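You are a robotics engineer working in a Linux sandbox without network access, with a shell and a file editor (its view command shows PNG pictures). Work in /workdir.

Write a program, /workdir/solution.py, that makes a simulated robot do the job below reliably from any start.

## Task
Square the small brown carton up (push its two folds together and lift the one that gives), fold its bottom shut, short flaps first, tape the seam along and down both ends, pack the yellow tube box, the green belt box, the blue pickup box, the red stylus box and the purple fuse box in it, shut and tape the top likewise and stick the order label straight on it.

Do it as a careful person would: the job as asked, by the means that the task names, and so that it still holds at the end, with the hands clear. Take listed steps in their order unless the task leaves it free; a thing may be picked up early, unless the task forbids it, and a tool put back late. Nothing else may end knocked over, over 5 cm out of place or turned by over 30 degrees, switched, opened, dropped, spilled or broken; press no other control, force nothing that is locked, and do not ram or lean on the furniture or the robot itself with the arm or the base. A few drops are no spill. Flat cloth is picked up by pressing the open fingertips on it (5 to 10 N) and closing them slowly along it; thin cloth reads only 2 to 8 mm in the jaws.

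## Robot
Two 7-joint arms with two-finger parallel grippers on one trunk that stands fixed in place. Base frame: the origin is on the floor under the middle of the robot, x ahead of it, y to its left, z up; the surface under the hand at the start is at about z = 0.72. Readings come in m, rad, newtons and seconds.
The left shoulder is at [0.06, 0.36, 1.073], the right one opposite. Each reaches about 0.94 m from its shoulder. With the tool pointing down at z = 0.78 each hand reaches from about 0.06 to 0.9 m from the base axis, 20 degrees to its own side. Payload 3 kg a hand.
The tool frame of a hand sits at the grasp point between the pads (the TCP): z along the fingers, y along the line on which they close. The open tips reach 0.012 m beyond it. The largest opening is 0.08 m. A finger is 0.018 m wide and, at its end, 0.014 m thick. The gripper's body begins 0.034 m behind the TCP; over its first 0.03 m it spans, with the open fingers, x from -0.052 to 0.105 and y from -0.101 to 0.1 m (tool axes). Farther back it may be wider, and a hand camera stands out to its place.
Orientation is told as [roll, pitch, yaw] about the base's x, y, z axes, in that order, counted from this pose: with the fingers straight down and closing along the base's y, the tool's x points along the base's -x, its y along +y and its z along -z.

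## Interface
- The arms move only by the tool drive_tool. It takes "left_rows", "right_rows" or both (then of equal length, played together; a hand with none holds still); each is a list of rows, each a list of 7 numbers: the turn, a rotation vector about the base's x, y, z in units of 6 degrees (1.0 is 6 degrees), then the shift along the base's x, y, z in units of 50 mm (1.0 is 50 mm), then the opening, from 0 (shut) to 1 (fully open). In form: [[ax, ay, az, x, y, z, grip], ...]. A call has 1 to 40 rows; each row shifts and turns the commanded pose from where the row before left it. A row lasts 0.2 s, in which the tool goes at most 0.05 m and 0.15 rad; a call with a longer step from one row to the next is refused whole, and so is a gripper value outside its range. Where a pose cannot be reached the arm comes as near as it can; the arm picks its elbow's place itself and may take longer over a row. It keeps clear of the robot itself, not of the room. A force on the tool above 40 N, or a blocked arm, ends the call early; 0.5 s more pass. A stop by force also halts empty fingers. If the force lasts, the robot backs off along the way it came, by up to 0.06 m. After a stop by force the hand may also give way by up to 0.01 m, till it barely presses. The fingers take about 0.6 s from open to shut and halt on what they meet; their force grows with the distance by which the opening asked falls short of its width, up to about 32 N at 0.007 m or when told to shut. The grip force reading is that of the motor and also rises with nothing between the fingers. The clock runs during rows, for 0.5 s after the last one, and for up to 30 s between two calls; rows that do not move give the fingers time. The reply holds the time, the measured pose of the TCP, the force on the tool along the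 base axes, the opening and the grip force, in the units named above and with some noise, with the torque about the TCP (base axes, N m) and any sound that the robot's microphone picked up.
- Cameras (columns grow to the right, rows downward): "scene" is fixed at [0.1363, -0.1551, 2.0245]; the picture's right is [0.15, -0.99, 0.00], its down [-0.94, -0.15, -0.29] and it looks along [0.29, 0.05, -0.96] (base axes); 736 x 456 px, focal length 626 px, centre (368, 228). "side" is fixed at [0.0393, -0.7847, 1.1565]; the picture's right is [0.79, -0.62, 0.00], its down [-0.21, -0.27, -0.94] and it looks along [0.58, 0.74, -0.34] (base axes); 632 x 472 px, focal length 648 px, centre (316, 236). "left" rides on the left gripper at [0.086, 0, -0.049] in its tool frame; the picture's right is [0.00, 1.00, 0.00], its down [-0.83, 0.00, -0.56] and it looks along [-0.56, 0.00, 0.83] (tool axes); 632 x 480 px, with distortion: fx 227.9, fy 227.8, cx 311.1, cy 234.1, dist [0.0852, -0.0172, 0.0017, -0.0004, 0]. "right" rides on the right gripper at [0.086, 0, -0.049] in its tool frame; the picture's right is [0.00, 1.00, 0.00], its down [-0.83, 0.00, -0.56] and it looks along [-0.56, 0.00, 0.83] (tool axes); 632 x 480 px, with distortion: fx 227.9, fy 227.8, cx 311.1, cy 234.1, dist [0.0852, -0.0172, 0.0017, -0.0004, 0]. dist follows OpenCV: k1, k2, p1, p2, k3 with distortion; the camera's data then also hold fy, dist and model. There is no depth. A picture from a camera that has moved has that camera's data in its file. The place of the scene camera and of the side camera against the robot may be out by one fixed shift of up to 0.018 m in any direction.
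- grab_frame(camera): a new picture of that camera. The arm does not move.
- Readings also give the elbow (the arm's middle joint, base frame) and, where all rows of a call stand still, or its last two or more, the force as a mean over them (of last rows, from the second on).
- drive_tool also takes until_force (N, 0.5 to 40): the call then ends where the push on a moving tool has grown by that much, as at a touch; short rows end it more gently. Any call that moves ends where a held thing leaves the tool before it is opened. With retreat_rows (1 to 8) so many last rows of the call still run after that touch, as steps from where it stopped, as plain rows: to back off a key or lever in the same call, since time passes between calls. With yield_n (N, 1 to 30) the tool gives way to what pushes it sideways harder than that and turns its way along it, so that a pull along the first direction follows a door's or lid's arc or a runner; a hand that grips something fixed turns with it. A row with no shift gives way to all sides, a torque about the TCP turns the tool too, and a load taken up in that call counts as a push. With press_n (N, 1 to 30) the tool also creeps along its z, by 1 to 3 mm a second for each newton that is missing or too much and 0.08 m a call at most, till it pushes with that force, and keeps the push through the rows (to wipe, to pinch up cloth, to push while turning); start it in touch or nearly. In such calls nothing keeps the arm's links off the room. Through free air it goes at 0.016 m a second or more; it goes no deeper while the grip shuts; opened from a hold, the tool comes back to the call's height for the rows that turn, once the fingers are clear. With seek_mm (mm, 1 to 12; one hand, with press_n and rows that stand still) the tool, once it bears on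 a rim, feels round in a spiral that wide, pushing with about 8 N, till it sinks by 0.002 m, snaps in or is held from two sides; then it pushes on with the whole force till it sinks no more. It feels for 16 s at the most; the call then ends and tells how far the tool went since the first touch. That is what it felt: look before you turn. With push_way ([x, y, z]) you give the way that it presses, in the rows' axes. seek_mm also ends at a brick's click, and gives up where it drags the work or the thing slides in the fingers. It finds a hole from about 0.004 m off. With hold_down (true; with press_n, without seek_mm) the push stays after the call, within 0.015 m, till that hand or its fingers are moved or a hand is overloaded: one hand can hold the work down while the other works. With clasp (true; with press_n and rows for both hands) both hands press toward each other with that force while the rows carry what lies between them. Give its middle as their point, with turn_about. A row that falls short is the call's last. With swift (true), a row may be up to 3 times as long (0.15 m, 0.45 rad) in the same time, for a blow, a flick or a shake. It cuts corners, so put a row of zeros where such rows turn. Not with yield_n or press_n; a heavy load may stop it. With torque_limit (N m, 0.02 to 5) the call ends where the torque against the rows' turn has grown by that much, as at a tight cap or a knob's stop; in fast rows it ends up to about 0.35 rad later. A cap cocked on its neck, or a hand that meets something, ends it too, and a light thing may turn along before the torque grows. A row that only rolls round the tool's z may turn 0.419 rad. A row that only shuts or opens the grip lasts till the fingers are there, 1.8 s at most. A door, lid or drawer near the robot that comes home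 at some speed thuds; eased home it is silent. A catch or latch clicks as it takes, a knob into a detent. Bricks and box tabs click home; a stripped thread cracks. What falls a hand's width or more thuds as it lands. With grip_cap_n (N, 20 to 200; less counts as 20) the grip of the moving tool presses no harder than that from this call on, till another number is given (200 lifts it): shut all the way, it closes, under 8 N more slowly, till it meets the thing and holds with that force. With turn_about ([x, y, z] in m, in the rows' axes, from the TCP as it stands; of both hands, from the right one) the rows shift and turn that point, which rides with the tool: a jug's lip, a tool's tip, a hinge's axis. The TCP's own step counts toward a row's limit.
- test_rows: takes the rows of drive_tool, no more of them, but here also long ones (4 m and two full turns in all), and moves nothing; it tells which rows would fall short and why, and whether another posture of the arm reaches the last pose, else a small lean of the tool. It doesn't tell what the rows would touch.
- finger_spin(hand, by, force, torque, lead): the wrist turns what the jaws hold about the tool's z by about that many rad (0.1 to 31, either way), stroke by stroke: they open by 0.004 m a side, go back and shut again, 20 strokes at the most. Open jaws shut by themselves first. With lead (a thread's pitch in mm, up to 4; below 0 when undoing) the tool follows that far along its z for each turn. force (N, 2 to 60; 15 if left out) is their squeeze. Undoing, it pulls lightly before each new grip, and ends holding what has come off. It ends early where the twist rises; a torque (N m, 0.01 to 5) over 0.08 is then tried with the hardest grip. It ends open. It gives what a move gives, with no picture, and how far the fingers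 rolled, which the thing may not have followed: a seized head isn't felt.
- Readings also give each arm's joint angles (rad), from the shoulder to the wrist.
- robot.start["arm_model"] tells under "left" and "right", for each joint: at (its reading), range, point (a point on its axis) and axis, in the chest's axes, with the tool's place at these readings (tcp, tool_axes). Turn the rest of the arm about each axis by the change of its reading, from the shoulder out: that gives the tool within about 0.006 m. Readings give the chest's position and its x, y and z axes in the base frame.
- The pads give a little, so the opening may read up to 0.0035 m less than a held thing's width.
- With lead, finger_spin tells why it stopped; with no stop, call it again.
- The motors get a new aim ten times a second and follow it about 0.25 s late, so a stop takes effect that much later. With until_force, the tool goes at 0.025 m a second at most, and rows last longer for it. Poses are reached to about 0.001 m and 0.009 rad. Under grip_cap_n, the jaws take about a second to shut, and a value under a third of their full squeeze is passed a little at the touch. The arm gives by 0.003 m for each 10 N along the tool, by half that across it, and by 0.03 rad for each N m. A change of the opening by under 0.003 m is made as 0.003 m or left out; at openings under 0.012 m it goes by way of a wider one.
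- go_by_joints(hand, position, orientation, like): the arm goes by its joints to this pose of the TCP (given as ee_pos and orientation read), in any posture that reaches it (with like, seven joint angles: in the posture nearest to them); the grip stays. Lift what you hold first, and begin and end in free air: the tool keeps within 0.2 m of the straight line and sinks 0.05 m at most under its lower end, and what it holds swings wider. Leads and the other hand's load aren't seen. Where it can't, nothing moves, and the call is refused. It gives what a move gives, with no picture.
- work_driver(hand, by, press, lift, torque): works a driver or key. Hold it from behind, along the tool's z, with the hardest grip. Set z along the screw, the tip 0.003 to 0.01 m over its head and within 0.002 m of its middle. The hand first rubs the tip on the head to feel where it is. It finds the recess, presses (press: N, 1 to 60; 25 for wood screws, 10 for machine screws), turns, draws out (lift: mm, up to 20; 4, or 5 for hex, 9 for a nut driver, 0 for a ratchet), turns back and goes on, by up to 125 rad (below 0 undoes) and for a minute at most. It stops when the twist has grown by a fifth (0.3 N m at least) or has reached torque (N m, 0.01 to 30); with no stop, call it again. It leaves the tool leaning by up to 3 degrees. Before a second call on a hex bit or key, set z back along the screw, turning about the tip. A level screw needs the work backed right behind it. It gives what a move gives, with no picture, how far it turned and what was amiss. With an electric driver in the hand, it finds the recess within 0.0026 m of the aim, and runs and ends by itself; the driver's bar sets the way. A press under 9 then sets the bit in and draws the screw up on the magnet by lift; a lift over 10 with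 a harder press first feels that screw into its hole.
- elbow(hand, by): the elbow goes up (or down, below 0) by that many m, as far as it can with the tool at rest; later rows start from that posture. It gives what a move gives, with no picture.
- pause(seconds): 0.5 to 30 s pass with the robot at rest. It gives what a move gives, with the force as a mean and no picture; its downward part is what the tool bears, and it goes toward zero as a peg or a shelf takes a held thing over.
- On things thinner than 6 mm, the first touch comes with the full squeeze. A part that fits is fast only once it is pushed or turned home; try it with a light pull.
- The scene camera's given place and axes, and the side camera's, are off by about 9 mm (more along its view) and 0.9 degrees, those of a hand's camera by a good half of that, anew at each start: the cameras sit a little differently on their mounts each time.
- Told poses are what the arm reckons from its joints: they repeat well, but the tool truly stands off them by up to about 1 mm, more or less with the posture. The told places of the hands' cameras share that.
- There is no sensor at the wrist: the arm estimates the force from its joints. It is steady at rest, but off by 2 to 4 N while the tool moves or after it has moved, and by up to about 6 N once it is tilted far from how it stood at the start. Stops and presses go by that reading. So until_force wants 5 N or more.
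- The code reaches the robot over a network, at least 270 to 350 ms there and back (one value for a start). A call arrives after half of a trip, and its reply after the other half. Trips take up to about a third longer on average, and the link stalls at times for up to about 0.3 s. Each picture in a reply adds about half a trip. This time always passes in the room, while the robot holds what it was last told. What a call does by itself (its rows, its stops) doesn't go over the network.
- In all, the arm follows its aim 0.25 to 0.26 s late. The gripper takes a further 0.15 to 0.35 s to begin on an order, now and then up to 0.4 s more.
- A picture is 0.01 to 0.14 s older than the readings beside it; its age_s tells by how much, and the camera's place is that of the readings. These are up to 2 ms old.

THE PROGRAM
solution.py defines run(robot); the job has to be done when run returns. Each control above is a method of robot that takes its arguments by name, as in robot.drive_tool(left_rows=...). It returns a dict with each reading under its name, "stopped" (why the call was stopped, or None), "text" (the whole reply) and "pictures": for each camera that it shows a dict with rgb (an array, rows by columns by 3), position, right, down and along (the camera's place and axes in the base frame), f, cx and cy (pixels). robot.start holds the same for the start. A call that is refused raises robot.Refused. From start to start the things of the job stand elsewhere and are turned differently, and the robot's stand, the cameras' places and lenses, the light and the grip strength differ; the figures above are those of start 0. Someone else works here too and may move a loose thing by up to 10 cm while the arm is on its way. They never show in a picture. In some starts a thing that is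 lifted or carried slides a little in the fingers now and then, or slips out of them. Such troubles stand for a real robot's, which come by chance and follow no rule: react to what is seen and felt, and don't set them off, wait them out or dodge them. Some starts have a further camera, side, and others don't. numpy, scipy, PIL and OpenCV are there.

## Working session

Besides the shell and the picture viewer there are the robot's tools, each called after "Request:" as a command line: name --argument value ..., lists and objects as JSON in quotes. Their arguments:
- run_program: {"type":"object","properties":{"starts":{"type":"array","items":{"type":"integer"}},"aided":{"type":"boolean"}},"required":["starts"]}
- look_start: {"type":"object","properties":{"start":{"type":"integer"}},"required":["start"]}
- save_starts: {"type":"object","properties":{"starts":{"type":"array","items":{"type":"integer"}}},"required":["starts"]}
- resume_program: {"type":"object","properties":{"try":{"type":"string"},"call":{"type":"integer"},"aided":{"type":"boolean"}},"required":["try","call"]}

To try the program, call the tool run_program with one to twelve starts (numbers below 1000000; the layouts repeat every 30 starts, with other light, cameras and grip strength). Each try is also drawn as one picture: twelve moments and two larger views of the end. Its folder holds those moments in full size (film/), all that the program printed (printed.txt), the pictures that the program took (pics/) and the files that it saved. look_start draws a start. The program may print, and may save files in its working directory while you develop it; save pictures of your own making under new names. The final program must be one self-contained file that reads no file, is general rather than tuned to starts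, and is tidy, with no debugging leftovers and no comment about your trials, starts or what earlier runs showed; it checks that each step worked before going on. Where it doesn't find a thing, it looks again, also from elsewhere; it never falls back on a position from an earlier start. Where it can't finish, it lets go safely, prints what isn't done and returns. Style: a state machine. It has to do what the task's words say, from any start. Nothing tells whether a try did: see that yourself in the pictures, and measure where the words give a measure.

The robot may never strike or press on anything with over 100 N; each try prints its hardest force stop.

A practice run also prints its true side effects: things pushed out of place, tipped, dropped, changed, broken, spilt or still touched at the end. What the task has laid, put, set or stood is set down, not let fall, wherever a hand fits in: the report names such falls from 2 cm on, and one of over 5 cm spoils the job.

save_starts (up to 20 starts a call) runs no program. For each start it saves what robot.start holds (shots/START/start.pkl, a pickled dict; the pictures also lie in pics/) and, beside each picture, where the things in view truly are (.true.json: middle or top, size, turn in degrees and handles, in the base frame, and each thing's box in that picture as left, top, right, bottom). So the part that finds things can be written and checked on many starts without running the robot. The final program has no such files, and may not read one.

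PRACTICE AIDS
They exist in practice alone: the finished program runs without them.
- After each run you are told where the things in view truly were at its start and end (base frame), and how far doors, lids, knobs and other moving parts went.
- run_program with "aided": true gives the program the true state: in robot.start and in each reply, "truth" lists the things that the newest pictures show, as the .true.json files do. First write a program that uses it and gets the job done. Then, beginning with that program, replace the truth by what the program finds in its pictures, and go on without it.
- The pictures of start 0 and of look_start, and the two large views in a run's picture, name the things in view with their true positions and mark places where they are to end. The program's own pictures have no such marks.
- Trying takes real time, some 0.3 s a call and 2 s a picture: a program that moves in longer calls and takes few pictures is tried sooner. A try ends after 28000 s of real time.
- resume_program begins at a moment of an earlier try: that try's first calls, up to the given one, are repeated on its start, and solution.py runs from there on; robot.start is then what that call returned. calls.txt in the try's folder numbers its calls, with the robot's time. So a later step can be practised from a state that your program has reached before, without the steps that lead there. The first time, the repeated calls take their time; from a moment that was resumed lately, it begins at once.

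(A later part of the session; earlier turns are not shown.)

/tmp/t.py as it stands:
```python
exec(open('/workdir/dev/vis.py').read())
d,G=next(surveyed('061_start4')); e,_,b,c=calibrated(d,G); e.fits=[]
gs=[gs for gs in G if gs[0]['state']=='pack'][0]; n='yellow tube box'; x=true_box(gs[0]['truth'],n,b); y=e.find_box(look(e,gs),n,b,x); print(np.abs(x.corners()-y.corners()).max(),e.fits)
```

```bash
cd /workdir && sed -n 331,700p src/60_job.py
```

```text
    def gun_beside(self):
        pose = gun_pose(self.carton, 0, 0, 0.05, 90, FAST) - self.carton.left * 0.22
        return pose.at_height(max(1.0, pose.p[2]))

    def see_gun_in_hand(self):
        """Measure how far the gun has slid in the fingers."""
        gun = self.eyes.find_gun_in_hand()
        if gun is None:
            raise Trouble("the gun does not lie straight in the hand")
        roller = downward(-X) @ ROLLER
        self.gun_slide = (gun.point(*roller) - self.gun_taken.point(*roller)) * vec(1, 0, 1)

    def return_gun(self):
        """Lay the gun back in its place, if the right hand has it."""
        arms, slide, self.gun_slide = self.arms, self.gun_slide, None
        if slide is None or arms.width("right") < 0.01:
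            return
        home = self.gun_home - self.gun_home.R[:, 0] * slide[0]
        now, beside = arms.aim["right"].but(opening=None), self.gun_beside()
        steep, *lowering = [pose + Z * 0.001 for pose in gun_lifting(home)[::-1]]
        down = (home + Z * 0.001).but(speed=GENTLE, wait=0.2)
        path = [steep.at_height(1.0).but(speed=FAST) + X * 0.02, steep + Z * 0.012,
                steep.but(speed=GENTLE)]
        if (now.p - beside.p) @ self.carton.left > 0.05:
            path = [now.at_height(beside.p[2] + 0.03).but(speed=SLOW), beside] + path
        arms.move(right=path + lowering + [down, down.but(opening=0.044), home + Z * 0.2])
        arms.unwind("right", Pose(home.p + vec(-0.04, 0.04, 0.28), downward(-X)))

    def stow_gun(self):
        """Make sure that the gun lies in its place."""
        grasp, home = self.search_gun(), self.gun_home
        if np.linalg.norm(grasp.p - home.p) < 0.02 and np.linalg.norm(rotvec(grasp.R @ home.R.T)) < 0.2:
            self.done.add(STOW_GUN)
        else:
            self.take_gun(grasp)
            self.return_gun()
        return self.next_step()

    def tape(self):
        """Run the gun up the far end, along the seam and down the near end, and cut the tape."""
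        arms, carton = self.arms, self.carton

        def at(*place, **how):
            return gun_pose(carton, self.gun_slide, *place, **how)

        if arms.aim["left"].p[2] > carton.rim + 0.04:
            arms.move([seam_pin(carton, 90, 0.1), seam_pin(carton, 90, 0.015),
                       seam_pin(carton, 90, -0.007, speed=GENTLE)])
        for again in (True, True, False):
            self.take_gun(self.search_gun())
            arms.move(right=[at(-0.135, 0.04, 97, speed=FAST, wait=0.2)])
            self.see_gun_in_hand()
            if not again or (abs(self.gun_slide[0]) < 0.003 and abs(self.gun_slide[2]) < 0.01):
                break
            self.return_gun()
        for press in (0.014, 0.025, 0.04):      # the roller has to press hard to lay tape
            wall = press - END_WALL
            arms.move(right=[at(-0.127, -0.03, 97, speed=0.12), at(-0.122, -0.064, 97, speed=SLOW),
                             at(wall, -0.064, 97, speed=GENTLE, wait=0.4), at(wall, -0.033, 97)])
            if "rip" in arms.heard:
                break
        else:
            raise Trouble("the tape did not catch")
        arms.move(right=[at(wall, -0.008, 97), at(-0.105, 0.016, 97), at(-0.088, 0.016, 88),
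                         at(-0.085, 0.009, 87, speed=GENTLE), at(-0.05, 0.009, 86)])
        pin = arms.aim["left"].but(opening=OPEN)
        arms.move([pin + Z * 0.05, pin + Z * 0.07 + carton.left * 0.14,
                   side_pin(carton, 0.05) + carton.left * 0.04, None,
                   side_pin(carton, 0.01, speed=SLOW), side_pin(carton, -0.006, speed=GENTLE)],
                  [None, None, None, at(0.04, 0.0085, 85, speed=SLOW)])
        wall = END_WALL - 0.009
        arms.move(right=[at(0.097, 0.008, 82), at(0.112, 0.009, 72), at(0.125, 0.002, 52, speed=SLOW),
                         at(0.123, -0.012, 30, speed=SLOW, wait=0.2)])
        arms.move(right=[at(wall, -0.02, 30, speed=GENTLE), at(wall, -0.057, 30, speed=0.03, wait=0.2)])
        arms.move(right=[at(0.114, -0.061, 44), at(0.118, -0.064, 53, wait=0.4)])
        self.strips[carton.posture] += 1
        arms.move(right=[at(0.16, -0.045, 55, speed=0.15), at(0.16, 0.1, 80, speed=0.15)])
        arms.move([side_pin(carton, 0.06) + carton.left * 0.03], [None, self.gun_beside()])
        arms.travel(lookout(carton, 1, 0.2))
        self.return_gun()
        return "inspect_tape"

    def inspect_tape(self):
        """Look at the seam and at both ends."""
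        carton = self.carton
        poses = []
        for side in (1, -1):
            way = unit(carton.left * 0.6 - carton.near) * side
            poses.append(Pose(carton.point(0, 0, 0.14) + way * 0.15, downward(way), OPEN))
        self.arms.travel(*poses)
        views = self.see_carton(*HANDS)
        self.arms.travel(lookout(carton, 1), lookout(carton, -1))
        if min(self.carton.flaps[2:]) > FOLDED:
            if self.eyes.taped(views, self.carton):
                self.done.add(TAPE_TOP if carton.posture == "upright" else TAPE_BOTTOM)
            elif self.strips[carton.posture] < 2:
                print("The tape is not complete; laying another strip.")
                return "tape"
            self.inspected.add(carton.posture)
        return self.next_step()

    # Boxes

    def obstacles(self, but, carton=None):
        others = [box for name, box in self.boxes.items() if box and name != but]
        return furniture(self.board) + (carton or self.carton).panels() + others

    def in_the_way(self, box):
        """Whether a box lies where the carton or the hands around it have to go."""
        edge = max(0.235, self.workplace("upright").y - self.board.p[1] + 0.15)
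        return ((box.corners() - self.board.p) @ self.board.R[:, 1]).min() < edge

    def search_box(self, name):
        """Look over the board, from one place after another, till a box is found."""
        for x, y in ((-0.06, 0.28), (0.05, 0.4), (-0.16, 0.4), (0.0, 0.1), (-0.12, -0.05)):
            self.arms.travel(Pose(self.board.point(x, y, 0.3), downward(-X), OPEN))
            box = self.eyes.find_box(self.eyes.look("left"), name, self.board)
            if box:
                self.boxes[name] = box
                return box
        raise Trouble(f"the {name} is not in sight")

    def hover(self, name, grips):
        """Go above a box with the best of some grips that the arm can take, and look at it again.

        Returns that grip, or None if there is none.
        """
        for _ in range(3):
            box = self.boxes[name] or self.search_box(name)
            for grip in ranked(grips(box), box, self.obstacles(name))[:12]:
                pose = grip.pose(box)
                above = pose.back(0.09)
                path = [above.at_height(max(above.p[2], 0.95)), above]
                if self.arms.reaches("left", path + [pose]):
                    break
            else:
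                return None
            self.arms.move(path)
            self.arms.settle("left")
            seen = self.eyes.find_box(self.eyes.look("left"), name, self.board, box)
            self.boxes[name] = seen
            if (seen and np.abs(seen.corners() - box.corners()).max() < 0.012
                    and clearance(grip.pose(seen), self.obstacles(name)) > 0):
                return grip
            self.arms.move(path[:1])
        raise Trouble(f"the {name} is not where it was seen")

    def pick(self, name, grip):
        """Take the box under the left hand and lift it."""
        arms, box = self.arms, self.boxes[name]
        pose = grip.pose(box)
        arms.move([pose.back(0.03)])
        self.boxes[name] = None
        if arms.move([pose.but(speed=GENTLE)], until_force=8):
            raise Trouble(f"the fingers met something at the {name}")
        arms.move([pose.but(opening=SHUT, wait=0.4)], grip_cap_n=20)
        if abs(arms.width("left") - grip.width(box)) > 0.006:
            raise Trouble(f"the {name} is not between the fingers")
        arms.move([Pose(pose.p + Z * 0.03, pose.R, speed=SLOW), Pose(pose.p, pose.R).at_height(0.93)])

    def put(self, pose):
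        """Set the box in the left hand down, and rise from it."""
        arms = self.arms
        arms.move([(pose + Z * 0.02).but(speed=0.15)])
        arms.move([pose.but(speed=GENTLE)], until_force=7)
        free = arms.aim["left"].but(opening=arms.width("left") + 0.01)
        arms.move([free.but(wait=0.2), free.back(0.03).but(speed=SLOW),
                   free.back(0.03).at_height(0.96)], grip_cap_n=200)

    def parking(self, name, box, grip):
        """Free places beside the work for a held box, as it would lie there, the best first."""
        later = replace(self.workplace("upright"), flaps=(0, 0, -80, -80))
        obstacles = self.obstacles(name) + later.panels()
        level = replace(grip, roll=0.0, yaw=0.0)
        places = []
        for x, y, yaw in itertools.product((-0.1, -0.04, 0.02, 0.08), (0.31, 0.46), (0, -90, 180)):
            z = box.size[2] / 2 + (0 if y < BOARD_SIZE[1] / 2 else TABLE_TOP - BOARD_TOP)
            spot = Block(self.board.point(x, y, z), rot(Z, yaw - 90 * grip.quarter_turns + 180),
                         box.size)
            gap = min(block.distance(spot.p) for block in obstacles[2:]) - max(box.size) / 2
            if gap < 0.025 or self.in_the_way(spot):
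                continue
            cost = effort(level.pose(spot), obstacles)
            if cost is not None and ranked(packing_grips(spot, ITEMS[name]) or [level], spot, obstacles):
                places.append((cost + np.linalg.norm(spot.p - box.p), spot))
        return [(spot, level.pose(spot)) for _, spot in sorted(places, key=FIRST)]

    def shift_box(self, name):
        """Move a box to a place where it is out of the way and easy to take."""
        grip = self.hover(name, moving_grips)
        if grip is None:
            raise Trouble(f"there is no way to take the {name}")
        places = self.parking(name, self.boxes[name], grip)
        if not places:
            raise Trouble(f"there is no free place for the {name}")
        self.pick(name, grip)
        spot, pose = places[0]
        pose = (pose + Z * 0.001).but(opening=None)
        self.arms.move([pose.at_height(0.93)])
        self.put(pose)
        self.boxes[name] = spot

    def clear(self):
        """Move the boxes out of the space that the work needs."""
        self.arms.move(right=[lookout(self.carton, -1, 0.3).but(R=downward(-X))])
        for name in ITEMS:
            if self.in_the_way(self.boxes[name] or self.search_box(name)):
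                self.shift_box(name)
        return "assess"

    def pack(self):
        """Put the next box in its place in the carton."""
        arms = self.arms
        name = next(name for name in ITEMS if name not in self.packed)
        item = ITEMS[name]
        if np.linalg.norm(arms.aim["right"].p - lookout(self.carton, -1, 0.25).p) > 0.03:
            arms.move(right=[lookout(self.carton, -1, 0.25)])
        if self.boxes[name] is None and self.lies_inside(name):     # it slipped into the carton
            return self.count_packed(name)
        grip = self.hover(name, lambda box: packing_grips(box, item))
        if grip is None:
            self.shift_box(name)
            return "pack"

        def place(carton):
            reach = packing_reach(item)
            z = BOARD_TOP + 2 * CARD + item.base + item.size[2] + 0.001 - grip.depth + FINGER_TIP
            pose = Pose(carton.point(item.left, reach), downward(carton.near * -np.sign(reach)))
            return pose.at_height(max(z, carton.rim - 0.031))

        self.pick(name, grip)
        arms.move([place(self.carton).at_height(0.94)])
        arms.settle("left")
        self.see_carton(*HANDS, flaps_known=True)
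        self.put(place(self.carton))
        arms.settle("left")
        if not (self.eyes.shows_inside(self.eyes.look("left"), self.carton, name)
                or self.lies_inside(name)):
            raise Trouble(f"the {name} is not in the carton")
        return self.count_packed(name)

    def lies_inside(self, name):
        """Look into the carton for a box, from the near end and from the side."""
        for way in (self.carton.near, self.carton.left):
            self.arms.travel(Pose(self.carton.point(0, 0, 0.16) - way * 0.05, downward(way), OPEN))
            if self.eyes.shows_inside(self.eyes.look("left"), self.carton, name):
                return True
        return False

    def count_packed(self, name):
        self.packed.append(name)
        if len(self.packed) < len(ITEMS):
            return "pack"
        self.done.add(PACK)
        return "assess"

    # Label

    def label(self):
        """Lay the label beside the seam with the right hand and press it on with the left."""
        arms, carton = self.arms, self.carton
        left, near = carton.left, carton.near
        for x, z, camera_side in ((-0.02, 0.24, -Y), (0.03, 0.2, -X)):
            arms.travel(right=Pose(self.board.point(x, -0.208, z), downward(camera_side), OPEN))
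            label = self.eyes.find_label(self.eyes.look("right"), self.board)
            if label:
                break
        else:
            raise Trouble("the label is not in sight")
        R = label.R @ rot(Y, 50) @ frame(X, -Y)
        grasp = tip(label.point(-0.033, 0, 0.001), R, 0.032)
        shut = grasp.but(opening=SHUT, speed=0.02)
        arms.move(right=[grasp.back(0.06) + Z * 0.05, grasp.back(0.03).but(speed=SLOW),
                         grasp.but(speed=0.05, wait=0.2)])
        arms.move(right=[shut.but(wait=0.4), shut + vec(0.002, 0, 0.004),
                         (shut + vec(0.005, 0, 0.01)).but(wait=0.4)])
        middle, (s, c) = carton.point(0.036, 0, 0.002), sincos(50)
        R = frame(-near * c - Z * s, -left)

        def laying(angle, up=0.0, **how):
            sine, cosine = sincos(angle)
            return tip(middle - near * 0.045 + 0.06 * (near * cosine + Z * sine)
                       + 0.019 * (near * c + Z * s) + Z * up, R, **how)

        way = unit(left - near)
        pin = tip(middle - near * 0.028, downward(way, 35), SHUT, x=FINGER_EDGE)
        arms.move([None, None, pin + way * 0.12 + Z * 0.12, pin + way * 0.07 + Z * 0.07],
                  [(shut + vec(0.01, 0, 0.035)).but(speed=0.06),
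                   (shut + vec(-0.05, 0, 0.12)).but(speed=0.15), laying(55, 0.05), laying(55, 0.008)])
        laid = laying(2, speed=0.06, wait=0.2)
        arms.move([None] * 5 + [(pin + way * 0.005 + Z * 0.012).but(speed=SLOW),
                                (pin - Z * 0.004).but(speed=GENTLE, wait=0.2)],
                  [laying(angle, speed=0.06) for angle in (55, 40, 25, 12)] + [laid])
        free = laid.but(opening=0.01, speed=0.02, wait=0.4)
        arms.move(right=[free] + [free + near * d + Z * 0.002 for d in (0.006, 0.012, 0.025)]
                  + [(free + near * 0.04 + Z * 0.02).but(speed=0.06, wait=0),
                     (free + near * 0.04 + Z * 0.15 - left * 0.2).but(speed=FAST, wait=0)])
        path = [pin + Z * 0.025]
        for along in (0.0, 0.03):
            press = tip(middle + near * along, downward(left), SHUT)
            path += [press + Z * 0.02, (press + Z * 0.008).but(speed=SLOW),
                     (press - Z * 0.003).but(speed=0.012, wait=0.4),
                     (press + Z * 0.02).but(speed=SLOW)]
        arms.move(path + [path[-1] + Z * 0.08])
        return "inspect_label"

    def inspect_label(self):
        self.arms.travel(lookout(self.carton, 1), lookout(self.carton, -1))
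        views = self.see_carton(*HANDS)
        if not self.eyes.labelled(views, self.carton):
            raise Trouble("the label is not straight on the carton")
        self.done.add(STICK_LABEL)
        return "finished"


def run(robot):
    Job(robot).run("survey")
```

```bash
cd /workdir && cat dev/h_log.py dev/h_cmp.py dev/h_opt.py tools/s.sh; ls runs/064_start1; ls runs/064_start1/pics | wc -l; du -sh runs; df -h . | tail -1
```

```text
# ---- dev: logging, state saving, resuming
import pickle as _pk, base64 as _b64, time as _time
_LOG=open('log.txt','w'); _SAVED=[]; _GRABS=[]; _TRUTH={}
def log(*a): print(*a,file=_LOG,flush=True)
def _flat(o):
    if isinstance(o,(Block,Carton,Pose)): return (type(o).__name__,{k:_flat(v) for k,v in vars(o).items()})
    if isinstance(o,dict): return {k:_flat(v) for k,v in o.items()}
    return o
def _unflat(o):
    if isinstance(o,tuple) and len(o)==2 and o[0] in ('Block','Carton','Pose'): return globals()[o[0]](**{k:_unflat(v) for k,v in o[1].items()})
    if isinstance(o,dict): return {k:_unflat(v) for k,v in o.items()}
    return o
def _angles(T):
    o=[]
    for t in T:
        n=t['name']
        if n=='small brown carton': o.insert(0,f"C{t['centre']}y{t['yaw']:.0f}t{t['tilt']}")
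        elif 'now' in t and 'carton' in n: o.append(''.join(w[0] for w in n.split()[3:])+f"{t['now']:.0f}")
    return ' '.join(sorted(o)).replace(', ',',')
class Spy:
    def __init__(s,robot): s._r=robot; s.start=robot.start; s.Refused=robot.Refused; s.t=robot.start.get('t',0); s.n=0; s.job=None; s.state=''; s.see(robot.start)
    def see(s,r):
        for t in r.get('truth',[]): _TRUTH[t['name']]=dict(t,seen=s.n)
    def __getattr__(s,name):
        f=getattr(s._r,name)
        def call(**k):
            s.n+=1
            try: r=f(**k)
            except s.Refused as e: log('  #%d'%s.n,name,'REFUSED',e); raise
            s.t=r.get('t',s.t); s.see(r)
            if name=='grab_frame':
                j=s.job; _GRABS.append(dict(n=s.n,cam=k['camera'],state=s.state,t=s.t,truth=dict(_TRUTH),carton=_flat(j.carton),aim=_flat(j.arms.aim),packed=list(j.packed),done=set(j.done)))
                _pk.dump(_GRABS,open('grabs.pkl','wb'))
            elif name=='test_rows':
                if 'fall short' in r['text']: log('  #%d'%s.n,'test:',r['text'][:150].replace('\n',' '))
            else:
                extra=[l[:170] for l in r['text'].split('\n') if l.startswith('heard') or 'reach' in l]
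                hs=[h for h in HANDS if h+'_rows' in k or k.get('hand')==h]
                log('  #%d t%.0f'%(s.n,s.t),name[:5],*[f"{h[0]}{r[h+'_ee_pos']}F{np.round(r[h+'_wrist_force']).astype(int).tolist()}w{r[h+'_gripper_width']}".replace(', ',',') for h in hs],r['stopped'] or '',*extra,_angles(r.get('truth',[])))
            return r
        return call
_KEEP=('board','carton','boxes','packed','done','gun_home','gun_slide','gun_taken','strips','inspected')
def _traced(name):
    f=getattr(Job,name)
    def g(self):
        spy=self.arms.robot; spy.state=name
        _SAVED.append(dict(n=spy.n,t=spy.t,state=name,aim=_flat(self.arms.aim),eyes=_flat({k:v for k,v in vars(self.eyes).items() if k in('mounts','casts')}),truth=dict(_TRUTH),**{k:_pk.loads(_pk.dumps(_flat(getattr(self,k)))) for k in _KEEP}))
        _pk.dump(_SAVED,open('states.pkl','wb'))
        c=self.carton
        log('[%d] %s t=%.0f'%(len(_SAVED)-1,name,spy.t),c and '%s %.3f %.3f y%.1f s%.0f %s'%(c.posture,c.x,c.y,c.yaw,c.skew,np.round(c.flaps).astype(int)))
        if name==STOP_AT[0] and (STOP_AT[1] is None or c.posture==STOP_AT[1]): raise SystemExit
        try: return f(self)
        except Trouble as e:
            log('  TROUBLE',e); _TROUBLES.append(e)
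            if len(_TROUBLES)>MAX_TROUBLES:
                for cam in ('scene','left','right'): spy.grab_frame(camera=cam)
                print('stop at',name,e); raise SystemExit
            raise
    setattr(Job,name,g)
for _n in 'survey assess clear square stand fold_short fold_long tape inspect_tape tip_over set_upright spread pack label inspect_label shift stow_gun'.split():
    if hasattr(Job,_n): _traced(_n)
_move0=Arms.move
def _move(self,left=None,right=None,**o):
    r=_move0(self,left,right,**o); j=self.robot.job; out=[]
    for h,p in zip(HANDS,(left,right)):
        if p:
            m,a=self.pose(h),self.aim[h]; out.append(h[0]+'e'+str(np.round((m.p-a.p)*1000,1).tolist())+str(np.round(np.degrees(rotvec(m.R@a.R.T)),1).tolist()))
    if j.gun_slide is not None and right:
        m=self.pose('right'); c=j.carton; d=m.p+m.R@(ROLLER+j.gun_slide)-c.point(); g=_TRUTH.get('red tape gun')
        out.append('roller l%.1f n%.1f u%.1f'%(d@c.left*1000,d@c.near*1000,d[2]*1000))
        F=self.force('right'); out.append('Fn%.1f Fz%.1f Tz%.2f'%(F@c.near,F[2],vec(*self.reading['right_ft_torque'])@m.R[:,2]))
        if g and g['seen']==self.robot.n: out.append('gun'+str(np.round((vec(*g['centre'])-m.p)@m.R*1000).astype(int).tolist()))
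    log('  #%d ~'%self.robot.n,' '.join(out).replace(', ',','))
    return r
def _stepwise(self,left=None,right=None,**o):
    if self.robot.state not in STEPWISE or o: return _move(self,left,right,**o)
    for a,b in itertools.zip_longest(left or [],right or []):
        if a or b: _move(self,a and [a],b and [b])
Arms.move=_stepwise; STEPWISE=()
STOP_AT=(None,None); MAX_TROUBLES=0; _TROUBLES=[]; RESUME=None
def run(robot):
    spy=Spy(robot); j=spy.job=Job(spy); first='survey'
    if RESUME:
        S=_pk.loads(_b64.b64decode(RESUME)); first=S['state']; spy.n=S['n']; j.arms.aim=_unflat(S['aim']); vars(j.eyes).update(_unflat(S['eyes']))
        for k,v in S['truth'].items(): _TRUTH.setdefault(k,v)
        for k in _KEEP: setattr(j,k,_unflat(S[k]))
    try: j.run(first)
    except SystemExit: pass
    log('END t=%.0f'%spy.t)


# ---- dev: compare the eyes with the truth
def true_carton(T,e):
    C=T['small brown carton']; f=vec(*C['centre']); W=[t for n,t in T.items() if n.endswith(' wall')]; w=max(W,key=lambda t:t['seen'])
    th=180-w['now'] if w['name'].endswith('back wall') else w['now']
    posture='lying' if f[2]<0.745 else 'upright' if f[2]<0.79 else 'inverted' if abs(f[2]-0.8415)<0.004 else 'on end'
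    if posture=='lying':
        yaw=wrap(C['yaw']+90,180); m=f-azimuth(yaw+90)*0.0675*sincos(th)[1]
        return Carton(posture,m[0],m[1],yaw,90-th)
    y0=e.yaw if e and e.posture!='lying' else 100; yaw=y0+wrap(C['yaw']+90-y0,180); sk=(90-th)*(1 if posture=='inverted' else -1); L=azimuth(yaw); N=np.cross(Z,L)
    c=f+0.069*L-N*0.069*math.tan(math.radians(sk)); fl=list(e.flaps if e else (0,0,0,0)); end='top' if posture=='upright' else 'bottom'
    for n,t in T.items():
        if n.endswith(end+' flap') and t['seen']>=C['seen']-2:
            d=vec(*t['pivot'])-c; a,b=d@N,d@L; fl[(0 if a>0 else 1) if abs(a)>abs(b) else (2 if b>0 else 3)]=t['now']
    if min(fl[2:])>75: fl[:2]=90,90
    return Carton(posture,c[0],c[1],yaw,sk,tuple(fl))
def true_board(T):
    if 'packing job board' in T: t=T['packing job board']; return Block(vec(*t['centre'][:2],0.73),rot(Z,t['yaw']+90))
    return Block(vec(*T['label feeder']['centre'][:2],0.73)-[0.101,-0.208,0],np.eye(3))
def true_box(T,name,board):
    t=T[name]; R=rot(Z,t['yaw']); p=vec(*t['centre'])
    if 3<t['tilt']<60:
        d=p-board.p; out=X*np.sign(d[0]) if abs(d[0])-0.165>abs(d[1])-0.39 else Y*np.sign(d[1]); R=rot(np.cross(Z,out),t['tilt'])@R
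    return Block(p,R,vec(*t['size']))
def _watch(name,tell):
    f=getattr(Eyes,name)
    def g(self,*a,**k):
        self.fits=[]; self.support=0; t0=_time.process_time(); r=f(self,*a,**k)
        try: more=tell(self,r,*a)
        except Exception as e: more=repr(e)
        log('  see',name[:12],'s%.2f'%self.support,self.fits[:8],'%.0fs'%(_time.process_time()-t0),str(more).replace('np.float64','').replace('array',''))
        return r
    setattr(Eyes,name,g)
def _r(v,k=1): return np.round(np.array(v,float)*k,1).tolist()
def _tc(s,c,v,e,*a):
    if c is None or not _TRUTH: return c
    t=true_carton(_TRUTH,e); return c.posture,t.posture,_r([c.x-t.x,c.y-t.y],1000),_r([c.yaw-t.yaw,c.skew-t.skew]),np.round(c.flaps).astype(int).tolist(),np.round(t.flaps).astype(int).tolist()
def _tb(s,b,v,n,*a):
    if b is None: return n,None,_TRUTH.get(n,{}).get('centre')
    o=(n[:6],_r(b.p,100),'yaw%.0f'%bearing(b.R[:,0]),'tilt%.0f'%math.degrees(math.acos(min(1,b.R[2,2]))),'h%.3f'%b.size[2])
    t=_TRUTH.get(n); return o+((_r(b.p-t['centre'],1000),t['yaw'],t['tilt']) if t else ())
_watch('find_carton',_tc); _watch('find_box',_tb)
_watch('find_gun',lambda s,g,*a:g and (_r(g.p,1000),_r(np.degrees(rotvec(g.R)))))
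_watch('find_gun_in_hand',lambda s,g:g and (_r(g.p,1000),_r(g.point(*downward(-X)@ROLLER),1000)))
_watch('find_label',lambda s,l,*a:l and (_r(l.p,1000),Eyes.label_support))
_watch('shows_inside',lambda s,r,*a:(r,_r(s.count)))
_watch('taped',lambda s,r,*a:(r,_r(s.contrast,100)))
_watch('labelled',lambda s,r,v,c:(r,Eyes.label_support,s.label and wrap(bearing(s.label.R[:,0])-c.yaw,90)))

STOP_AT=(None,None); MAX_TROUBLES=4
#!/bin/bash
for d in /workdir/runs/$1*; do echo "== ${d##*/}"; grep -v '^  #' $d/log.txt | grep -v '\] assess' | cut -c1-${2:-130}; done
calls.txt
film
film.png
grabs.pkl
log.txt
pics
printed.txt
solution.py
states.pkl
196
1.8G	runs
/dev/vda        252G  3.4G   78G   5% /
```

```bash
cd /workdir && for s in 1 6 3 23 2 9 14 20 11 13; do echo "=== $s"; grep -E "TROUBLE|taped|in_hand|in hand" runs/064_start$s/log.txt | cut -c1-170; done
```

```text
=== 1
  see taped s0.00 [] 0s (np.False_, [8.6, 43.4, 44.5, 44.1, 40.8, 0.7])
  see taped s0.00 [] 0s (np.True_, [9.4, 43.2, 43.6, 43.1, 41.3, 19.6])
  TROUBLE the red stylus box is not between the fingers
  TROUBLE stopped in row 6 (left hand): the held thing left the tool; the commanded pose is now the measured one
  TROUBLE a pose was out of reach
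  see taped s0.00 [] 0s (False, [0.8, 0.0, 0.0, 0.0, 0.0, 1.9])
  see taped s0.00 [] 0s (np.False_, [11.1, 39.2, 43.9, 42.1, 41.8, 1.0])
  see taped s0.00 [] 0s (np.False_, [11.6, 38.9, 43.5, 41.0, 40.9, 1.5])
=== 6
  see taped s0.00 [] 0s (np.True_, [9.2, 43.5, 44.4, 40.4, 38.4, 21.1])
  TROUBLE a pose was out of reach
  see taped s0.00 [] 0s (np.False_, [1.9, 0.7, 0.8, 1.8, 38.5, 25.8])
  see taped s0.00 [] 0s (np.False_, [1.8, 0.7, 1.1, 1.7, 39.2, 25.4])
=== 3
  TROUBLE stopped in row 40 (right hand): the force on the tool passed its limit at 40 N (the readings are from after the stop); the commanded pose is now the measured on
  see taped s0.00 [] 0s (np.True_, [13.0, 42.8, 39.8, 35.1, 27.1, 25.7])
  TROUBLE stopped in row 11 (left hand): the force on the tool passed its limit at 46 N (the readings are from after the stop); the commanded pose is now the measured one
  TROUBLE a pose was out of reach
  TROUBLE a move was refused: it found no way there; nothing moved
  see taped s0.00 [] 0s (np.False_, [20.9, 2.2, 39.4, 37.0, 28.4, 30.9])
  TROUBLE a move was refused: it found no way there; nothing moved
=== 23
  see taped s0.00 [] 0s (np.True_, [9.8, 44.1, 41.8, 37.2, 29.0, 29.1])
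  TROUBLE the yellow tube box is not between the fingers
  see taped s0.00 [] 0s (np.True_, [17.8, 42.2, 40.5, 35.7, 28.4, 26.9])
=== 2
  see taped s0.00 [] 0s (np.True_, [8.9, 43.4, 45.2, 41.9, 41.9, 20.8])
  see taped s0.00 [] 0s (np.True_, [11.0, 38.8, 42.5, 42.3, 41.6, 27.5])
=== 9
  TROUBLE the board is not in sight
  TROUBLE the board is not in sight
  see taped s0.00 [] 0s (np.False_, [9.4, 48.2, 48.1, 41.4, 2.1, 0.7])
  see taped s0.00 [] 0s (np.True_, [8.0, 48.2, 47.6, 42.2, 36.8, 8.8])
  see taped s0.00 [] 0s (np.True_, [15.0, 48.0, 47.9, 41.6, 36.8, 28.6])
=== 14
  TROUBLE stopped in row 40 (right hand): the force on the tool passed its limit at 40 N (the readings are from after the stop); the commanded pose is now the measured on
  TROUBLE a pose was out of reach
  see taped s0.00 [] 0s (np.True_, [8.9, 45.5, 43.7, 40.5, 33.4, 36.6])
  TROUBLE a pose was out of reach
  see taped s0.00 [] 0s (np.True_, [17.8, 45.8, 43.6, 38.9, 30.9, 27.8])
=== 20
  TROUBLE stopped in row 23 (right hand): the force on the tool passed its limit at 40 N (the readings are from after the stop); the commanded pose is now the measured on
  TROUBLE the gun's handle is not between the fingers
  TROUBLE a pose was out of reach
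  TROUBLE a pose was out of reach
  TROUBLE a pose was out of reach
=== 11
  see taped s0.00 [] 0s (np.True_, [8.5, 45.2, 43.8, 39.4, 34.9, 33.9])
  see taped s0.00 [] 0s (np.True_, [23.7, 46.2, 42.6, 38.0, 29.4, 30.5])
=== 13
  TROUBLE the tape did not catch
  see taped s0.00 [] 0s (np.True_, [9.8, 45.8, 48.9, 44.8, 42.9, 25.5])
  TROUBLE the red stylus box is not where it was seen
  see taped s0.00 [] 0s (np.True_, [10.6, 43.6, 46.6, 43.7, 41.8, 24.9])
```

```bash
cd /workdir && cat tools/f.py tools/t.py; python tools/f.py 064_start1 tape 0 | cut -c1-230
```

```text
"""f.py RUN state [nth]: compact force log of a state"""
import sys,glob,re
for d in sorted(glob.glob('/workdir/runs/'+sys.argv[1]+'*')):
    L=re.sub(r'\n  #\d+ ~',' |',open(d+'/log.txt').read()).split('\n['); S=[s for s in L if re.match(r'\[?\d+\] '+sys.argv[2]+' ',s)]
    if not S: continue
    s=S[int(sys.argv[3]) if len(sys.argv)>3 else -1]; print(d.split('/')[-1],s.split('\n')[0]); keep=sys.argv[4].split(',') if len(sys.argv)>4 else None
    for l in s.split('\n')[1:]:
        if not l.startswith('  #'): print(l[:150]); continue
        l=re.sub(r'\[[-\d.]+,[-\d.]+,[-\d.]+\]F','',l); l=re.sub(r'w0\.(\d\d\d)\d?',r'w\1',l).replace(' drive','').replace('the readings are from after the stop); the commanded pose is now the measured one','')
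        if keep: l=' '.join(w for w in l.split() if not re.fullmatch(r'[bflr](w|[bt]f)-?\d+',w) or any(w.startswith(k) for k in keep))
        print(l[:250])
"""t.py RUN [nth]: compact log of the tape state"""
import sys,glob,re
for d in sorted(glob.glob('/workdir/runs/'+sys.argv[1]+'*')):
    L=re.sub(r'\n  #\d+ ~',' |',open(d+'/log.txt').read()).split('\n['); S=[s for s in L if re.match(r'\[?\d+\] tape ',s)]
    for s in (S if len(sys.argv)<3 else S[int(sys.argv[2]):][:1]):
        print(d.split('/')[-1],s.split('\n')[0])
        for l in s.split('\n')[1:]:
            if not l.startswith('  #'): print(l[:150]); continue
            g=lambda p: ' '.join(re.findall(p,l))
            if 'roller' in l or 'stopped' in l or 'reach' in l or 'left_' in l or ' l[' in l: print('  ',g(r' (t\d+) '),g(r' l\[[^]]*\](F\[[^]]*\])'),g(r'roller l\S+ (.*)'),g(r'r\[[^]]*\]F\[[^]]*\](w\S+)'),g(r'C\[\S+'),g(r'heard: ([a-z, ]*)'),g(r'stopped.{60}'),g(r'\w+ hand out of reach.{100}'))
064_start1 8] tape t=114 inverted 0.598 0.034 y90.6 s2 [90 88 90 90]
  #35 t119 r[0,0,1]w079  C[0.597,-0.037,0.841]y0t90 bbf90 bw92 fbf90 ftf0 lbf90 ltf0 lw88 rbf90 | re[-1.1,-0.1,-0.3][0.1,-0.1,0.3]
  see find_gun s0.96 [] 0s ([689.0, -318.1, 774.0], [0.0, -0.0, 0.4])
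  #37 t125 r[2,2,1]w021  C[0.598,-0.037,0.841]y0t90 bbf90 bw92 fbf90 lbf90 ltf0 lw88 | re[-0.4,-0.1,-0.3][-0.0,0.3,-0.2]
  see find_gun_in_ s0.53 [] 0s ([-1.2, -1.2, 0.2], [168.7, 34.0, 14.0])
  #39 t132 r[-3,0,2]w021  C[0.598,-0.037,0.841]y0t90 bbf90 bw92 fbf90 lbf90 ltf0 lw88 rbf90 | re[-0.3,-1.2,-0.1][-0.2,0.5,-0.3] roller l-221.6 n1.6 u52.1 Fn2.6 Fz1.5 Tz-0.08 gun[27,-17,15]
  #40 t134 r[-3,-1,2]w021  C[0.598,-0.037,0.841]y0t90 bbf90 bw92 fbf90 lbf90 ltf0 lw88 rbf90 | re[-0.6,-1.6,-1.3][-0.1,0.0,-0.0] roller l-1.9 n-134.2 u40.7 Fn2.9 Fz1.6 Tz-0.03 gun[27,-18,15]
  see find_gun_in_ s0.53 [] 0s ([-2.4, -0.5, 0.6], [168.0, 33.0, 13.6])
  #42 t139 r[1,0,0]w022  heard: rip C[0.598,-0.037,0.841]y0t90 bbf90 bw92 fbf90 lbf90 ltf0 lw88 rbf90 | re[1.2,-1.8,-0.9][-0.2,-1.1,-0.3] roller l-2.2 n-105.9 u-33.0 Fn-1.3 Fz-0.1 Tz-0.75 gun[27,-19,15]
  #43 t143 r[-2,0,10]w021  heard: rip C[0.598,-0.037,0.841]y0t90 bbf90 bw92 fbf90 lbf90 ltf0 lw88 rbf90 | re[0.1,-0.6,3.0][0.3,0.1,-0.2] roller l0.4 n-49.8 u14.2 Fn2.1 Fz10.1 Tz-0.06 gun[28,-17,15]
  #44 t150 l[-4,-1,10]w079 r[-2,0,13]w021  heard: rip C[0.597,-0.037,0.841]y0t90 bbf90 bw92 fbf90 lbf90 lw88 rbf90 rw88 | le[-1.6,-0.1,4.9][0.0,0.0,-0.0] re[-0.6,-0.3,3.6][-0.0,-0.1,0.0] roller l-0.4 n40.4 u14.0 Fn1.5 Fz13.3 Tz0.0
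  #45 t156 r[-3,0,1]w021  heard: rip C[0.598,-0.037,0.841]y0t90 bbf90 bw92 fbf90 lbf90 lw88 rbf90 rw88 | re[-0.4,-1.0,-0.7][-0.0,0.2,0.0] roller l-1.1 n123.8 u-11.2 Fn3.0 Fz1.2 Tz0.16 gun[28,-17,15]
  #46 t159 r[-4,0,0]w022  C[0.598,-0.037,0.841]y0t90 bbf90 bw92 fbf90 lbf90 lw88 rbf90 rw88 | re[-1.4,-0.6,-1.7][0.0,0.8,0.2] roller l-0.0 n109.6 u-58.6 Fn4.1 Fz0.4 Tz0.37 gun[30,-16,15]
  #47 t162 r[-3,0,1]w022  C[0.598,-0.037,0.841]y0t90 bbf90 bw92 fbf90 lbf90 lw88 rbf90 rw88 | re[-0.5,-1.5,-0.9][-0.1,0.0,-0.0] roller l-1.8 n118.5 u-62.9 Fn3.4 Fz1.3 Tz0.07 gun[30,-16,15]
  #48 t164 r[-4,0,1]w021  heard: snap C[0.598,-0.037,0.841]y0t90 bbf90 bw92 fbf90 lbf90 lw88 rbf90 rw88 | re[-0.9,-1.4,-0.5][-0.1,0.1,0.1] roller l-1.7 n161.2 u101.5 Fn3.5 Fz0.8 Tz-0.11 gun[33,-18,14]
  #49 t167 l[0,0,1]w079 r[-4,2,1]w021  C[0.598,-0.037,0.841]y1t90 bbf90 bw92 fbf90 lbf90 lw88 rbf90 rw88 | le[-1.4,0.4,0.2][0.2,0.2,0.1] re[-0.6,-1.7,-1.3][-0.0,0.0,-0.2] roller l-222.0 n0.6 u51.4 Fn4.1 Fz1.3 Tz-0.06 gun[33,-17,14
  #50 t169 l[-1,-1,-1]w079  C[0.598,-0.037,0.841]y1t90 bbf90 bw92 fbf90 lbf90 lw88 rbf90 rw88 | le[-1.8,1.6,-0.5][-0.1,0.3,0.2]
  #51 t178 r[-1,2,1]w044  C[0.598,-0.037,0.841]y1t90 bbf90 bw92 fbf90 lbf90 lw88 rbf90
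  #52 t179 r[-1,2,1]w044  C[0.598,-0.037,0.841]y1t90 bbf90 bw92 fbf90 lbf90 lw88 rbf90 | re[-0.9,-1.0,-2.2][-0.0,0.2,-0.1]
  #53 t180 go_by r[0,-1,2]w044  C[0.598,-0.037,0.841]y1t90 bbf90 bw92 fbf90 lbf90 lw88 rbf90
064_start11 8] tape t=118 inverted 0.457 -0.015 y115.0 s2 [90 89 89 89]
  #35 t123 r[1,0,0]w0.08  C[0.485,-0.08,0.841]y25t90 bbf90 bw93 fbf90 ftf1 lbf90 ltf0 lw87 rbf90 | re[0.5,-0.2,-0.5][-0.2,-0.0,0.1]
  see find_gun s0.96 [] 0s ([538.8, -418.8, 774.0], [-0.0, 0.0, -0.0])
  #37 t128 r[0,1,0]w022  C[0.485,-0.08,0.841]y25t90 bbf90 bw93 fbf90 lbf90 ltf0 lw87 | re[0.0,-0.2,0.4][-0.1,-0.3,0.1]
  see find_gun_in_ s0.51 [] 0s ([-0.3, -0.6, 1.8], [169.9, 35.1, 10.7])
  #39 t136 r[2,-2,-2]w022  C[0.485,-0.08,0.841]y25t90 bbf90 bw93 fbf90 lbf90 ltf0 lw87 rbf90 | re[0.5,-0.4,-0.8][-0.4,0.3,0.1] roller l-221.2 n1.1 u51.4 Fn-0.9 Fz-2.2 Tz0.17 gun[27,-17,15]
  #40 t138 r[0,-1,-2]w022  C[0.485,-0.08,0.841]y25t90 bbf90 bw93 fbf90 lbf90 ltf0 lw87 rbf90 | re[0.0,0.2,-0.9][-0.0,-0.0,-0.1] roller l0.2 n-135.2 u41.0 Fn-0.2 Fz-2.1 Tz0.17 gun[26,-17,14]
  see find_gun_in_ s0.60 [] 0s ([-0.5, -0.5, 2.3], [169.9, 35.1, 8.0])
  #42 t143 r[7,1,-5]w022  heard: rip C[0.484,-0.081,0.842]y25t90 bbf90 bw93 fbf90 lbf90 ltf0 lw87 rbf90 | re[2.8,-0.4,-0.4][0.6,-2.1,-0.2] roller l-2.3 n-110.3 u-33.4 Fn-6.8 Fz-4.6 Tz-0.99 gun[26,-17,16]
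  #43 t148 r[3,2,4]w022  heard: rip, rip C[0.485,-0.081,0.841]y25t90 bbf90 bw93 fbf90 lbf90 ltf0 lw87 rbf90 | re[0.4,-0.3,0.9][0.0,0.0,0.1] roller l-0.5 n-50.2 u11.9 Fn-3.2 Fz4.1 Tz0.23 gun[27,-17,16]
  #44 t155 l[-3,-1,16]w079 r[2,0,6]w022  heard: rip C[0.484,-0.081,0.841]y25t90 bbf90 btf1 bw93 fbf90 lbf90 lw87 rbf90 | le[-0.6,0.3,5.3][-0.3,-0.2,0.2] re[-0.4,-0.4,1.4][0.1,0.3,-0.2] roller l0.5 n41.1 u12.0 Fn-2.1 Fz5.5 Tz0.19 g
  #45 t160 r[0,-1,-1]w022  heard: rip C[0.484,-0.081,0.841]y25t90 bbf90 btf1 bw93 fbf90 lbf90 lw87 rbf90 | re[2.1,0.7,-1.8][-0.1,0.6,0.5] roller l1.2 n122.1 u-13.1 Fn0.4 Fz-1.2 Tz0.38 gun[27,-17,15]
  #46 t164 r[-6,-3,-2]w022  heard: rip C[0.485,-0.081,0.841]y25t90 bbf90 btf1 bw93 fbf90 lbf90 lw87 rbf90 | re[-2.2,-0.6,-1.3][-0.4,1.8,0.3] roller l1.8 n112.4 u-60.2 Fn6.5 Fz-1.5 Tz1.27 gun[28,-17,16]
  #47 t166 r[-1,-1,-5]w022  C[0.485,-0.08,0.841]y25t90 bbf90 btf1 bw93 fbf90 lbf90 lw87 rbf90 | re[-0.5,0.2,-0.6][-0.1,-0.0,0.0] roller l0.2 n118.4 u-62.6 Fn1.1 Fz-4.6 Tz0.27 gun[27,-17,15]
  #48 t169 r[0,-1,0]w022  heard: snap C[0.485,-0.08,0.841]y25t90 bbf90 btf1 bw93 fbf90 lbf90 lw87 rbf90 | re[0.1,-1.1,-0.7][0.1,0.1,-0.2] roller l-0.6 n160.5 u101.4 Fn0.3 Fz-0.3 Tz0.33 gun[28,-18,16]
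  #49 t172 l[-2,0,1]w079 r[1,0,-5]w022  C[0.486,-0.08,0.841]y25t90 bbf90 btf1 bw93 fbf90 lbf90 lw87 rbf90 | le[-0.7,-0.2,0.3][-0.4,0.3,0.2] re[-0.3,-1.7,-0.1][-0.0,0.0,-0.3] roller l-224.0 n0.9 u51.9 Fn-0.7 Fz-4.8 Tz0.26 gun[26,-1
  #50 t176 l[0,-1,0]w079  C[0.486,-0.08,0.841]y25t90 bbf90 btf1 bw93 fbf90 lbf90 lw87 rbf90 | le[-0.1,-0.1,0.6][-0.1,-0.0,0.3]
  #51 t182 go_by l[0,-1,0]w079  C[0.486,-0.08,0.841]y25t90 bbf90 btf1 bw93 fbf90 lbf90 lw87 rbf90
  #52 t193 r[1,0,2]w044  C[0.486,-0.08,0.841]y25t90 bbf90 bw93 fbf90 lbf90 lw87 rbf90
  #53 t194 r[2,1,0]w044  C[0.486,-0.08,0.841]y25t90 bbf90 bw93 fbf90 lbf90 lw87 rbf90 | re[0.2,-0.3,-1.2][0.1,-0.0,-0.1]
  #54 t196 go_by r[2,-1,-1]w044  C[0.486,-0.08,0.841]y25t90 bbf90 bw93 fbf90 lbf90 lw87 rbf90
064_start13 10] tape t=178 inverted 0.549 -0.013 y97.9 s2 [90 89 90 90]
  #65 t182 r[-2,0,0]w0.08  C[0.555,-0.083,0.841]y8t90 bbf90 bw93 fbf90 ftf1 lbf90 ltf0 lw87 rbf90 | re[0.8,-0.1,0.2][0.1,-0.0,-0.1]
  see find_gun s0.95 [] 0s ([637.9, -419.8, 774.0], [0.0, -0.0, -0.1])
  #67 t188 r[-1,0,0]w021  C[0.555,-0.083,0.841]y8t90 bbf90 bw93 fbf90 lbf90 ltf0 lw87 rbf90 | re[-0.6,0.6,-0.3][0.2,0.1,0.1]
  see find_gun_in_ s0.42 [] 0s ([-0.1, -1.5, -1.0], [169.6, 34.6, 13.2])
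  #69 t195 r[0,-2,-7]w021  C[0.555,-0.084,0.841]y8t90 bbf90 bw93 fbf90 lbf90 ltf0 lw87 rbf90 | re[0.5,1.1,-0.5][-0.5,-0.0,0.0] roller l-220.5 n-0.5 u51.4 Fn0.7 Fz-7.2 Tz0.27 gun[27,-18,14]
  #70 t197 r[0,-1,-6]w021  C[0.555,-0.083,0.841]y8t90 bbf90 bw93 fbf90 lbf90 ltf0 lw87 rbf90 | re[-0.1,1.2,-0.9][-0.2,-0.2,0.2] roller l0.4 n-135.5 u40.8 Fn0.6 Fz-6.2 Tz0.29 gun[27,-18,14]
  see find_gun_in_ s0.57 [] 0s ([-0.3, -1.6, 1.3], [169.9, 35.2, 4.8])
  #72 t202 r[2,0,-7]w021  C[0.55,-0.084,0.846]y8t90 bbf90 bw93 fbf90 lbf90 ltf0 lw87 rbf90 | re[0.9,0.7,-0.9][-0.1,-1.3,0.0] roller l-0.3 n-106.2 u-33.1 Fn-2.5 Fz-6.7 Tz-0.36 gun[27,-18,15]
  #73 t206 r[2,-1,-8]w023  C[0.549,-0.085,0.846]y8t90 bbf90 bw93 fbf90 lbf90 ltf0 lw87 rbf90 | re[1.5,0.7,-0.1][-0.2,-1.4,-0.0] roller l-0.4 n-96.1 u-32.4 Fn-2.3 Fz-8.4 Tz-0.50 gun[26,-20,15]
  #74 t212 r[4,-2,-6]w024  C[0.548,-0.085,0.846]y8t90 bbf90 bw93 fbf90 lbf90 ltf0 lw87 rbf90 | re[1.5,0.7,0.1][-0.0,-1.7,-0.2] roller l-0.1 n-82.0 u-32.4 Fn-3.8 Fz-6.2 Tz-0.56 gun[27,-22,15]
  TROUBLE the tape did not catch
  #75 t221 r[0,1,-3]w021  C[0.553,-0.084,0.841]y8t90 bbf90 bw93 fbf90 lbf90 ltf0 lw87 rbf90
  #76 t225 r[-1,0,1]w044  C[0.553,-0.084,0.841]y8t90 bbf90 bw93 fbf90 ftf1 lbf90 ltf0 lw87 rbf90 | re[-0.1,1.0,-0.0][-0.1,0.1,0.1]
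  #77 t227 go_by r[-1,0,0]w044  C[0.553,-0.084,0.841]y8t90 bbf90 bw93 fbf90 ftf1 lbf90 ltf0 lw87 rbf90
  #78 t231 l[0,0,-1]w010  C[0.553,-0.086,0.841]y8t90 bbf53 bw92 fbf53 lbf88 ltf0 lw88 rbf88 rw88 | le[-1.0,2.0,1.6][0.0,0.1,-0.2]
  #79 t233 r[-1,0,0]w053  C[0.553,-0.086,0.841]y8t90 bbf53 bw92 fbf53 lbf88 ltf0 lw88 rbf88 rw88 | re[-0.1,-0.2,-0.4][-0.1,0.1,-0.1]
064_start14 14] tape t=203 inverted 0.461 -0.063 y118.9 s2 [90 89 90 90]
  #67 t208 r[0,0,-1]w079  C[0.494,-0.126,0.841]y29t90 bbf90 bw93 fbf90 ftf0 lbf90 ltf0 lw87 rbf90 | re[-1.2,1.0,-0.3][0.0,0.0,0.0]
  #68 t212 go_by r[0,-1,-1]w079  C[0.494,-0.126,0.841]y29t90 bbf90 bw93 fbf90 ftf0 lbf90 ltf0 lw87 rbf90
  see find_gun s0.96 [] 0s ([540.4, -468.7, 774.0], [-0.0, -0.0, 0.4])
  #70 t218 r[1,0,0]w022  C[0.494,-0.126,0.841]y29t90 bbf90 bw93 fbf90 lbf90 ltf0 lw87 | re[-0.2,0.1,0.5][0.0,-0.2,0.0]
  see find_gun_in_ s0.52 [] 0s ([-1.2, -0.5, 1.4], [169.0, 34.6, 13.2])
  #72 t225 r[-1,0,-8]w022  C[0.494,-0.126,0.841]y29t90 bbf90 bw93 fbf90 lbf90 ltf0 lw87 rbf90 | re[1.3,-1.3,0.7][-0.1,0.1,-0.1] roller l-221.8 n-0.2 u52.7 Fn1.0 Fz-7.6 Tz0.02 gun[28,-17,15]
  #73 t227 r[-2,1,-7]w022  C[0.494,-0.126,0.841]y29t90 bbf90 bw93 fbf90 lbf90 ltf0 lw87 rbf90 | re[1.0,-0.6,0.7][-0.0,-0.1,-0.2] roller l-1.0 n-135.9 u42.6 Fn1.4 Fz-6.8 Tz-0.02 gun[28,-17,16]
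  see find_gun_in_ s0.62 [] 0s ([-1.5, 0.2, 3.2], [169.0, 34.8, 7.5])
  #75 t232 r[5,3,-8]w022  heard: rip C[0.493,-0.127,0.842]y29t90 bbf90 bw93 fbf90 lbf90 ltf0 lw87 rbf90 | re[2.6,-1.5,-0.1][0.8,-1.8,-0.3] roller l-2.8 n-108.6 u-32.9 Fn-5.6 Fz-8.5 Tz-1.07 gun[28,-18,15]
  #76 t237 r[0,2,-1]w022  heard: rip, rip C[0.494,-0.126,0.841]y29t90 bbf90 bw93 fbf90 lbf90 ltf0 lw87 rbf90 | re[0.6,-1.0,2.1][0.3,0.4,-0.2] roller l0.3 n-49.6 u13.3 Fn-0.5 Fz-1.4 Tz0.04 gun[28,-17,16]
  #77 t243 l[1,-3,13]w079 r[1,2,5]w022  heard: rip C[0.493,-0.126,0.841]y29t90 bbf90 bw93 fbf90 lbf90 lw87 rbf90 rw87 | le[0.3,-0.8,5.0][-0.5,-0.4,-0.0] re[1.0,-1.3,2.7][0.4,0.4,-0.1] roller l0.0 n40.0 u13.3 Fn-1.9 Fz5.1 Tz0.18 gu
  #78 t248 r[0,1,-7]w022  heard: rip C[0.493,-0.126,0.841]y29t90 bbf90 bw93 fbf90 lbf90 lw87 rbf90 rw87 | re[0.7,-1.7,-0.0][0.0,0.3,-0.1] roller l-1.7 n123.8 u-10.7 Fn-0.3 Fz-6.6 Tz0.13 gun[28,-17,16]
  #79 t252 r[-4,-2,-7]w022  heard: rip, rip C[0.499,-0.126,0.841]y30t90 bbf90 bw93 fbf90 lbf90 lw87 rbf90 rw87 | re[-0.8,-1.8,-0.1][-0.3,1.1,0.4] roller l0.3 n110.3 u-57.6 Fn4.7 Fz-7.4 Tz0.76 gun[29,-17,15]
  #80 t254 r[-2,0,-7]w022  C[0.499,-0.126,0.841]y30t90 bbf90 bw93 fbf90 lbf90 lw87 rbf90 rw87 | re[1.0,-1.5,0.1][0.3,-0.2,-0.3] roller l-1.8 n117.0 u-61.5 Fn1.9 Fz-7.0 Tz0.15 gun[28,-17,15]
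  #81 t257 r[-1,0,-7]w022  heard: snap C[0.499,-0.126,0.841]y30t90 bbf90 bw93 fbf90 lbf90 lw87 rbf90 rw87 | re[-0.2,-1.6,0.9][0.3,-0.4,-0.1] roller l-1.0 n159.5 u102.9 Fn0.3 Fz-7.4 Tz0.06 gun[28,-17,15]
  #82 t259 l[1,-2,1]w079 r[-2,0,-7]w022  C[0.499,-0.126,0.841]y30t90 bbf90 bw93 fbf90 lbf90 lw87 rbf90 rw87 | le[-0.2,-0.5,0.7][-0.1,-0.2,0.1] re[0.2,-1.2,-0.2][-0.0,-0.0,0.1] roller l-227.0 n0.4 u51.7 Fn1.3 Fz-7.2 Tz0.02 gun[28,-
  #83 t262 l[1,-2,1]w079  C[0.499,-0.126,0.841]y30t90 bbf90 bw93 fbf90 lbf90 lw87 rbf90 rw87 | le[0.6,-0.7,0.7][-0.0,-0.1,-0.3]
  #84 t269 go_by l[2,-1,-1]w079  C[0.499,-0.126,0.841]y30t90 bbf90 bw93 fbf90 lbf90 lw87 rbf90 rw87
  #85 t278 r[-1,0,-1]w044  C[0.499,-0.126,0.841]y30t90 bbf90 bw93 fbf90 lbf90 rbf90
  #86 t280 r[1,0,-1]w044  C[0.499,-0.126,0.841]y30t90 bbf90 bw93 fbf90 lbf90 lw87 rbf90 | re[0.3,-1.9,-0.7][-0.1,-0.3,-0.0]
  #87 t281 go_by r[2,0,-1]w044  C[0.499,-0.126,0.841]y30t90 bbf90 bw93 fbf90 lbf90 lw87 rbf90
```

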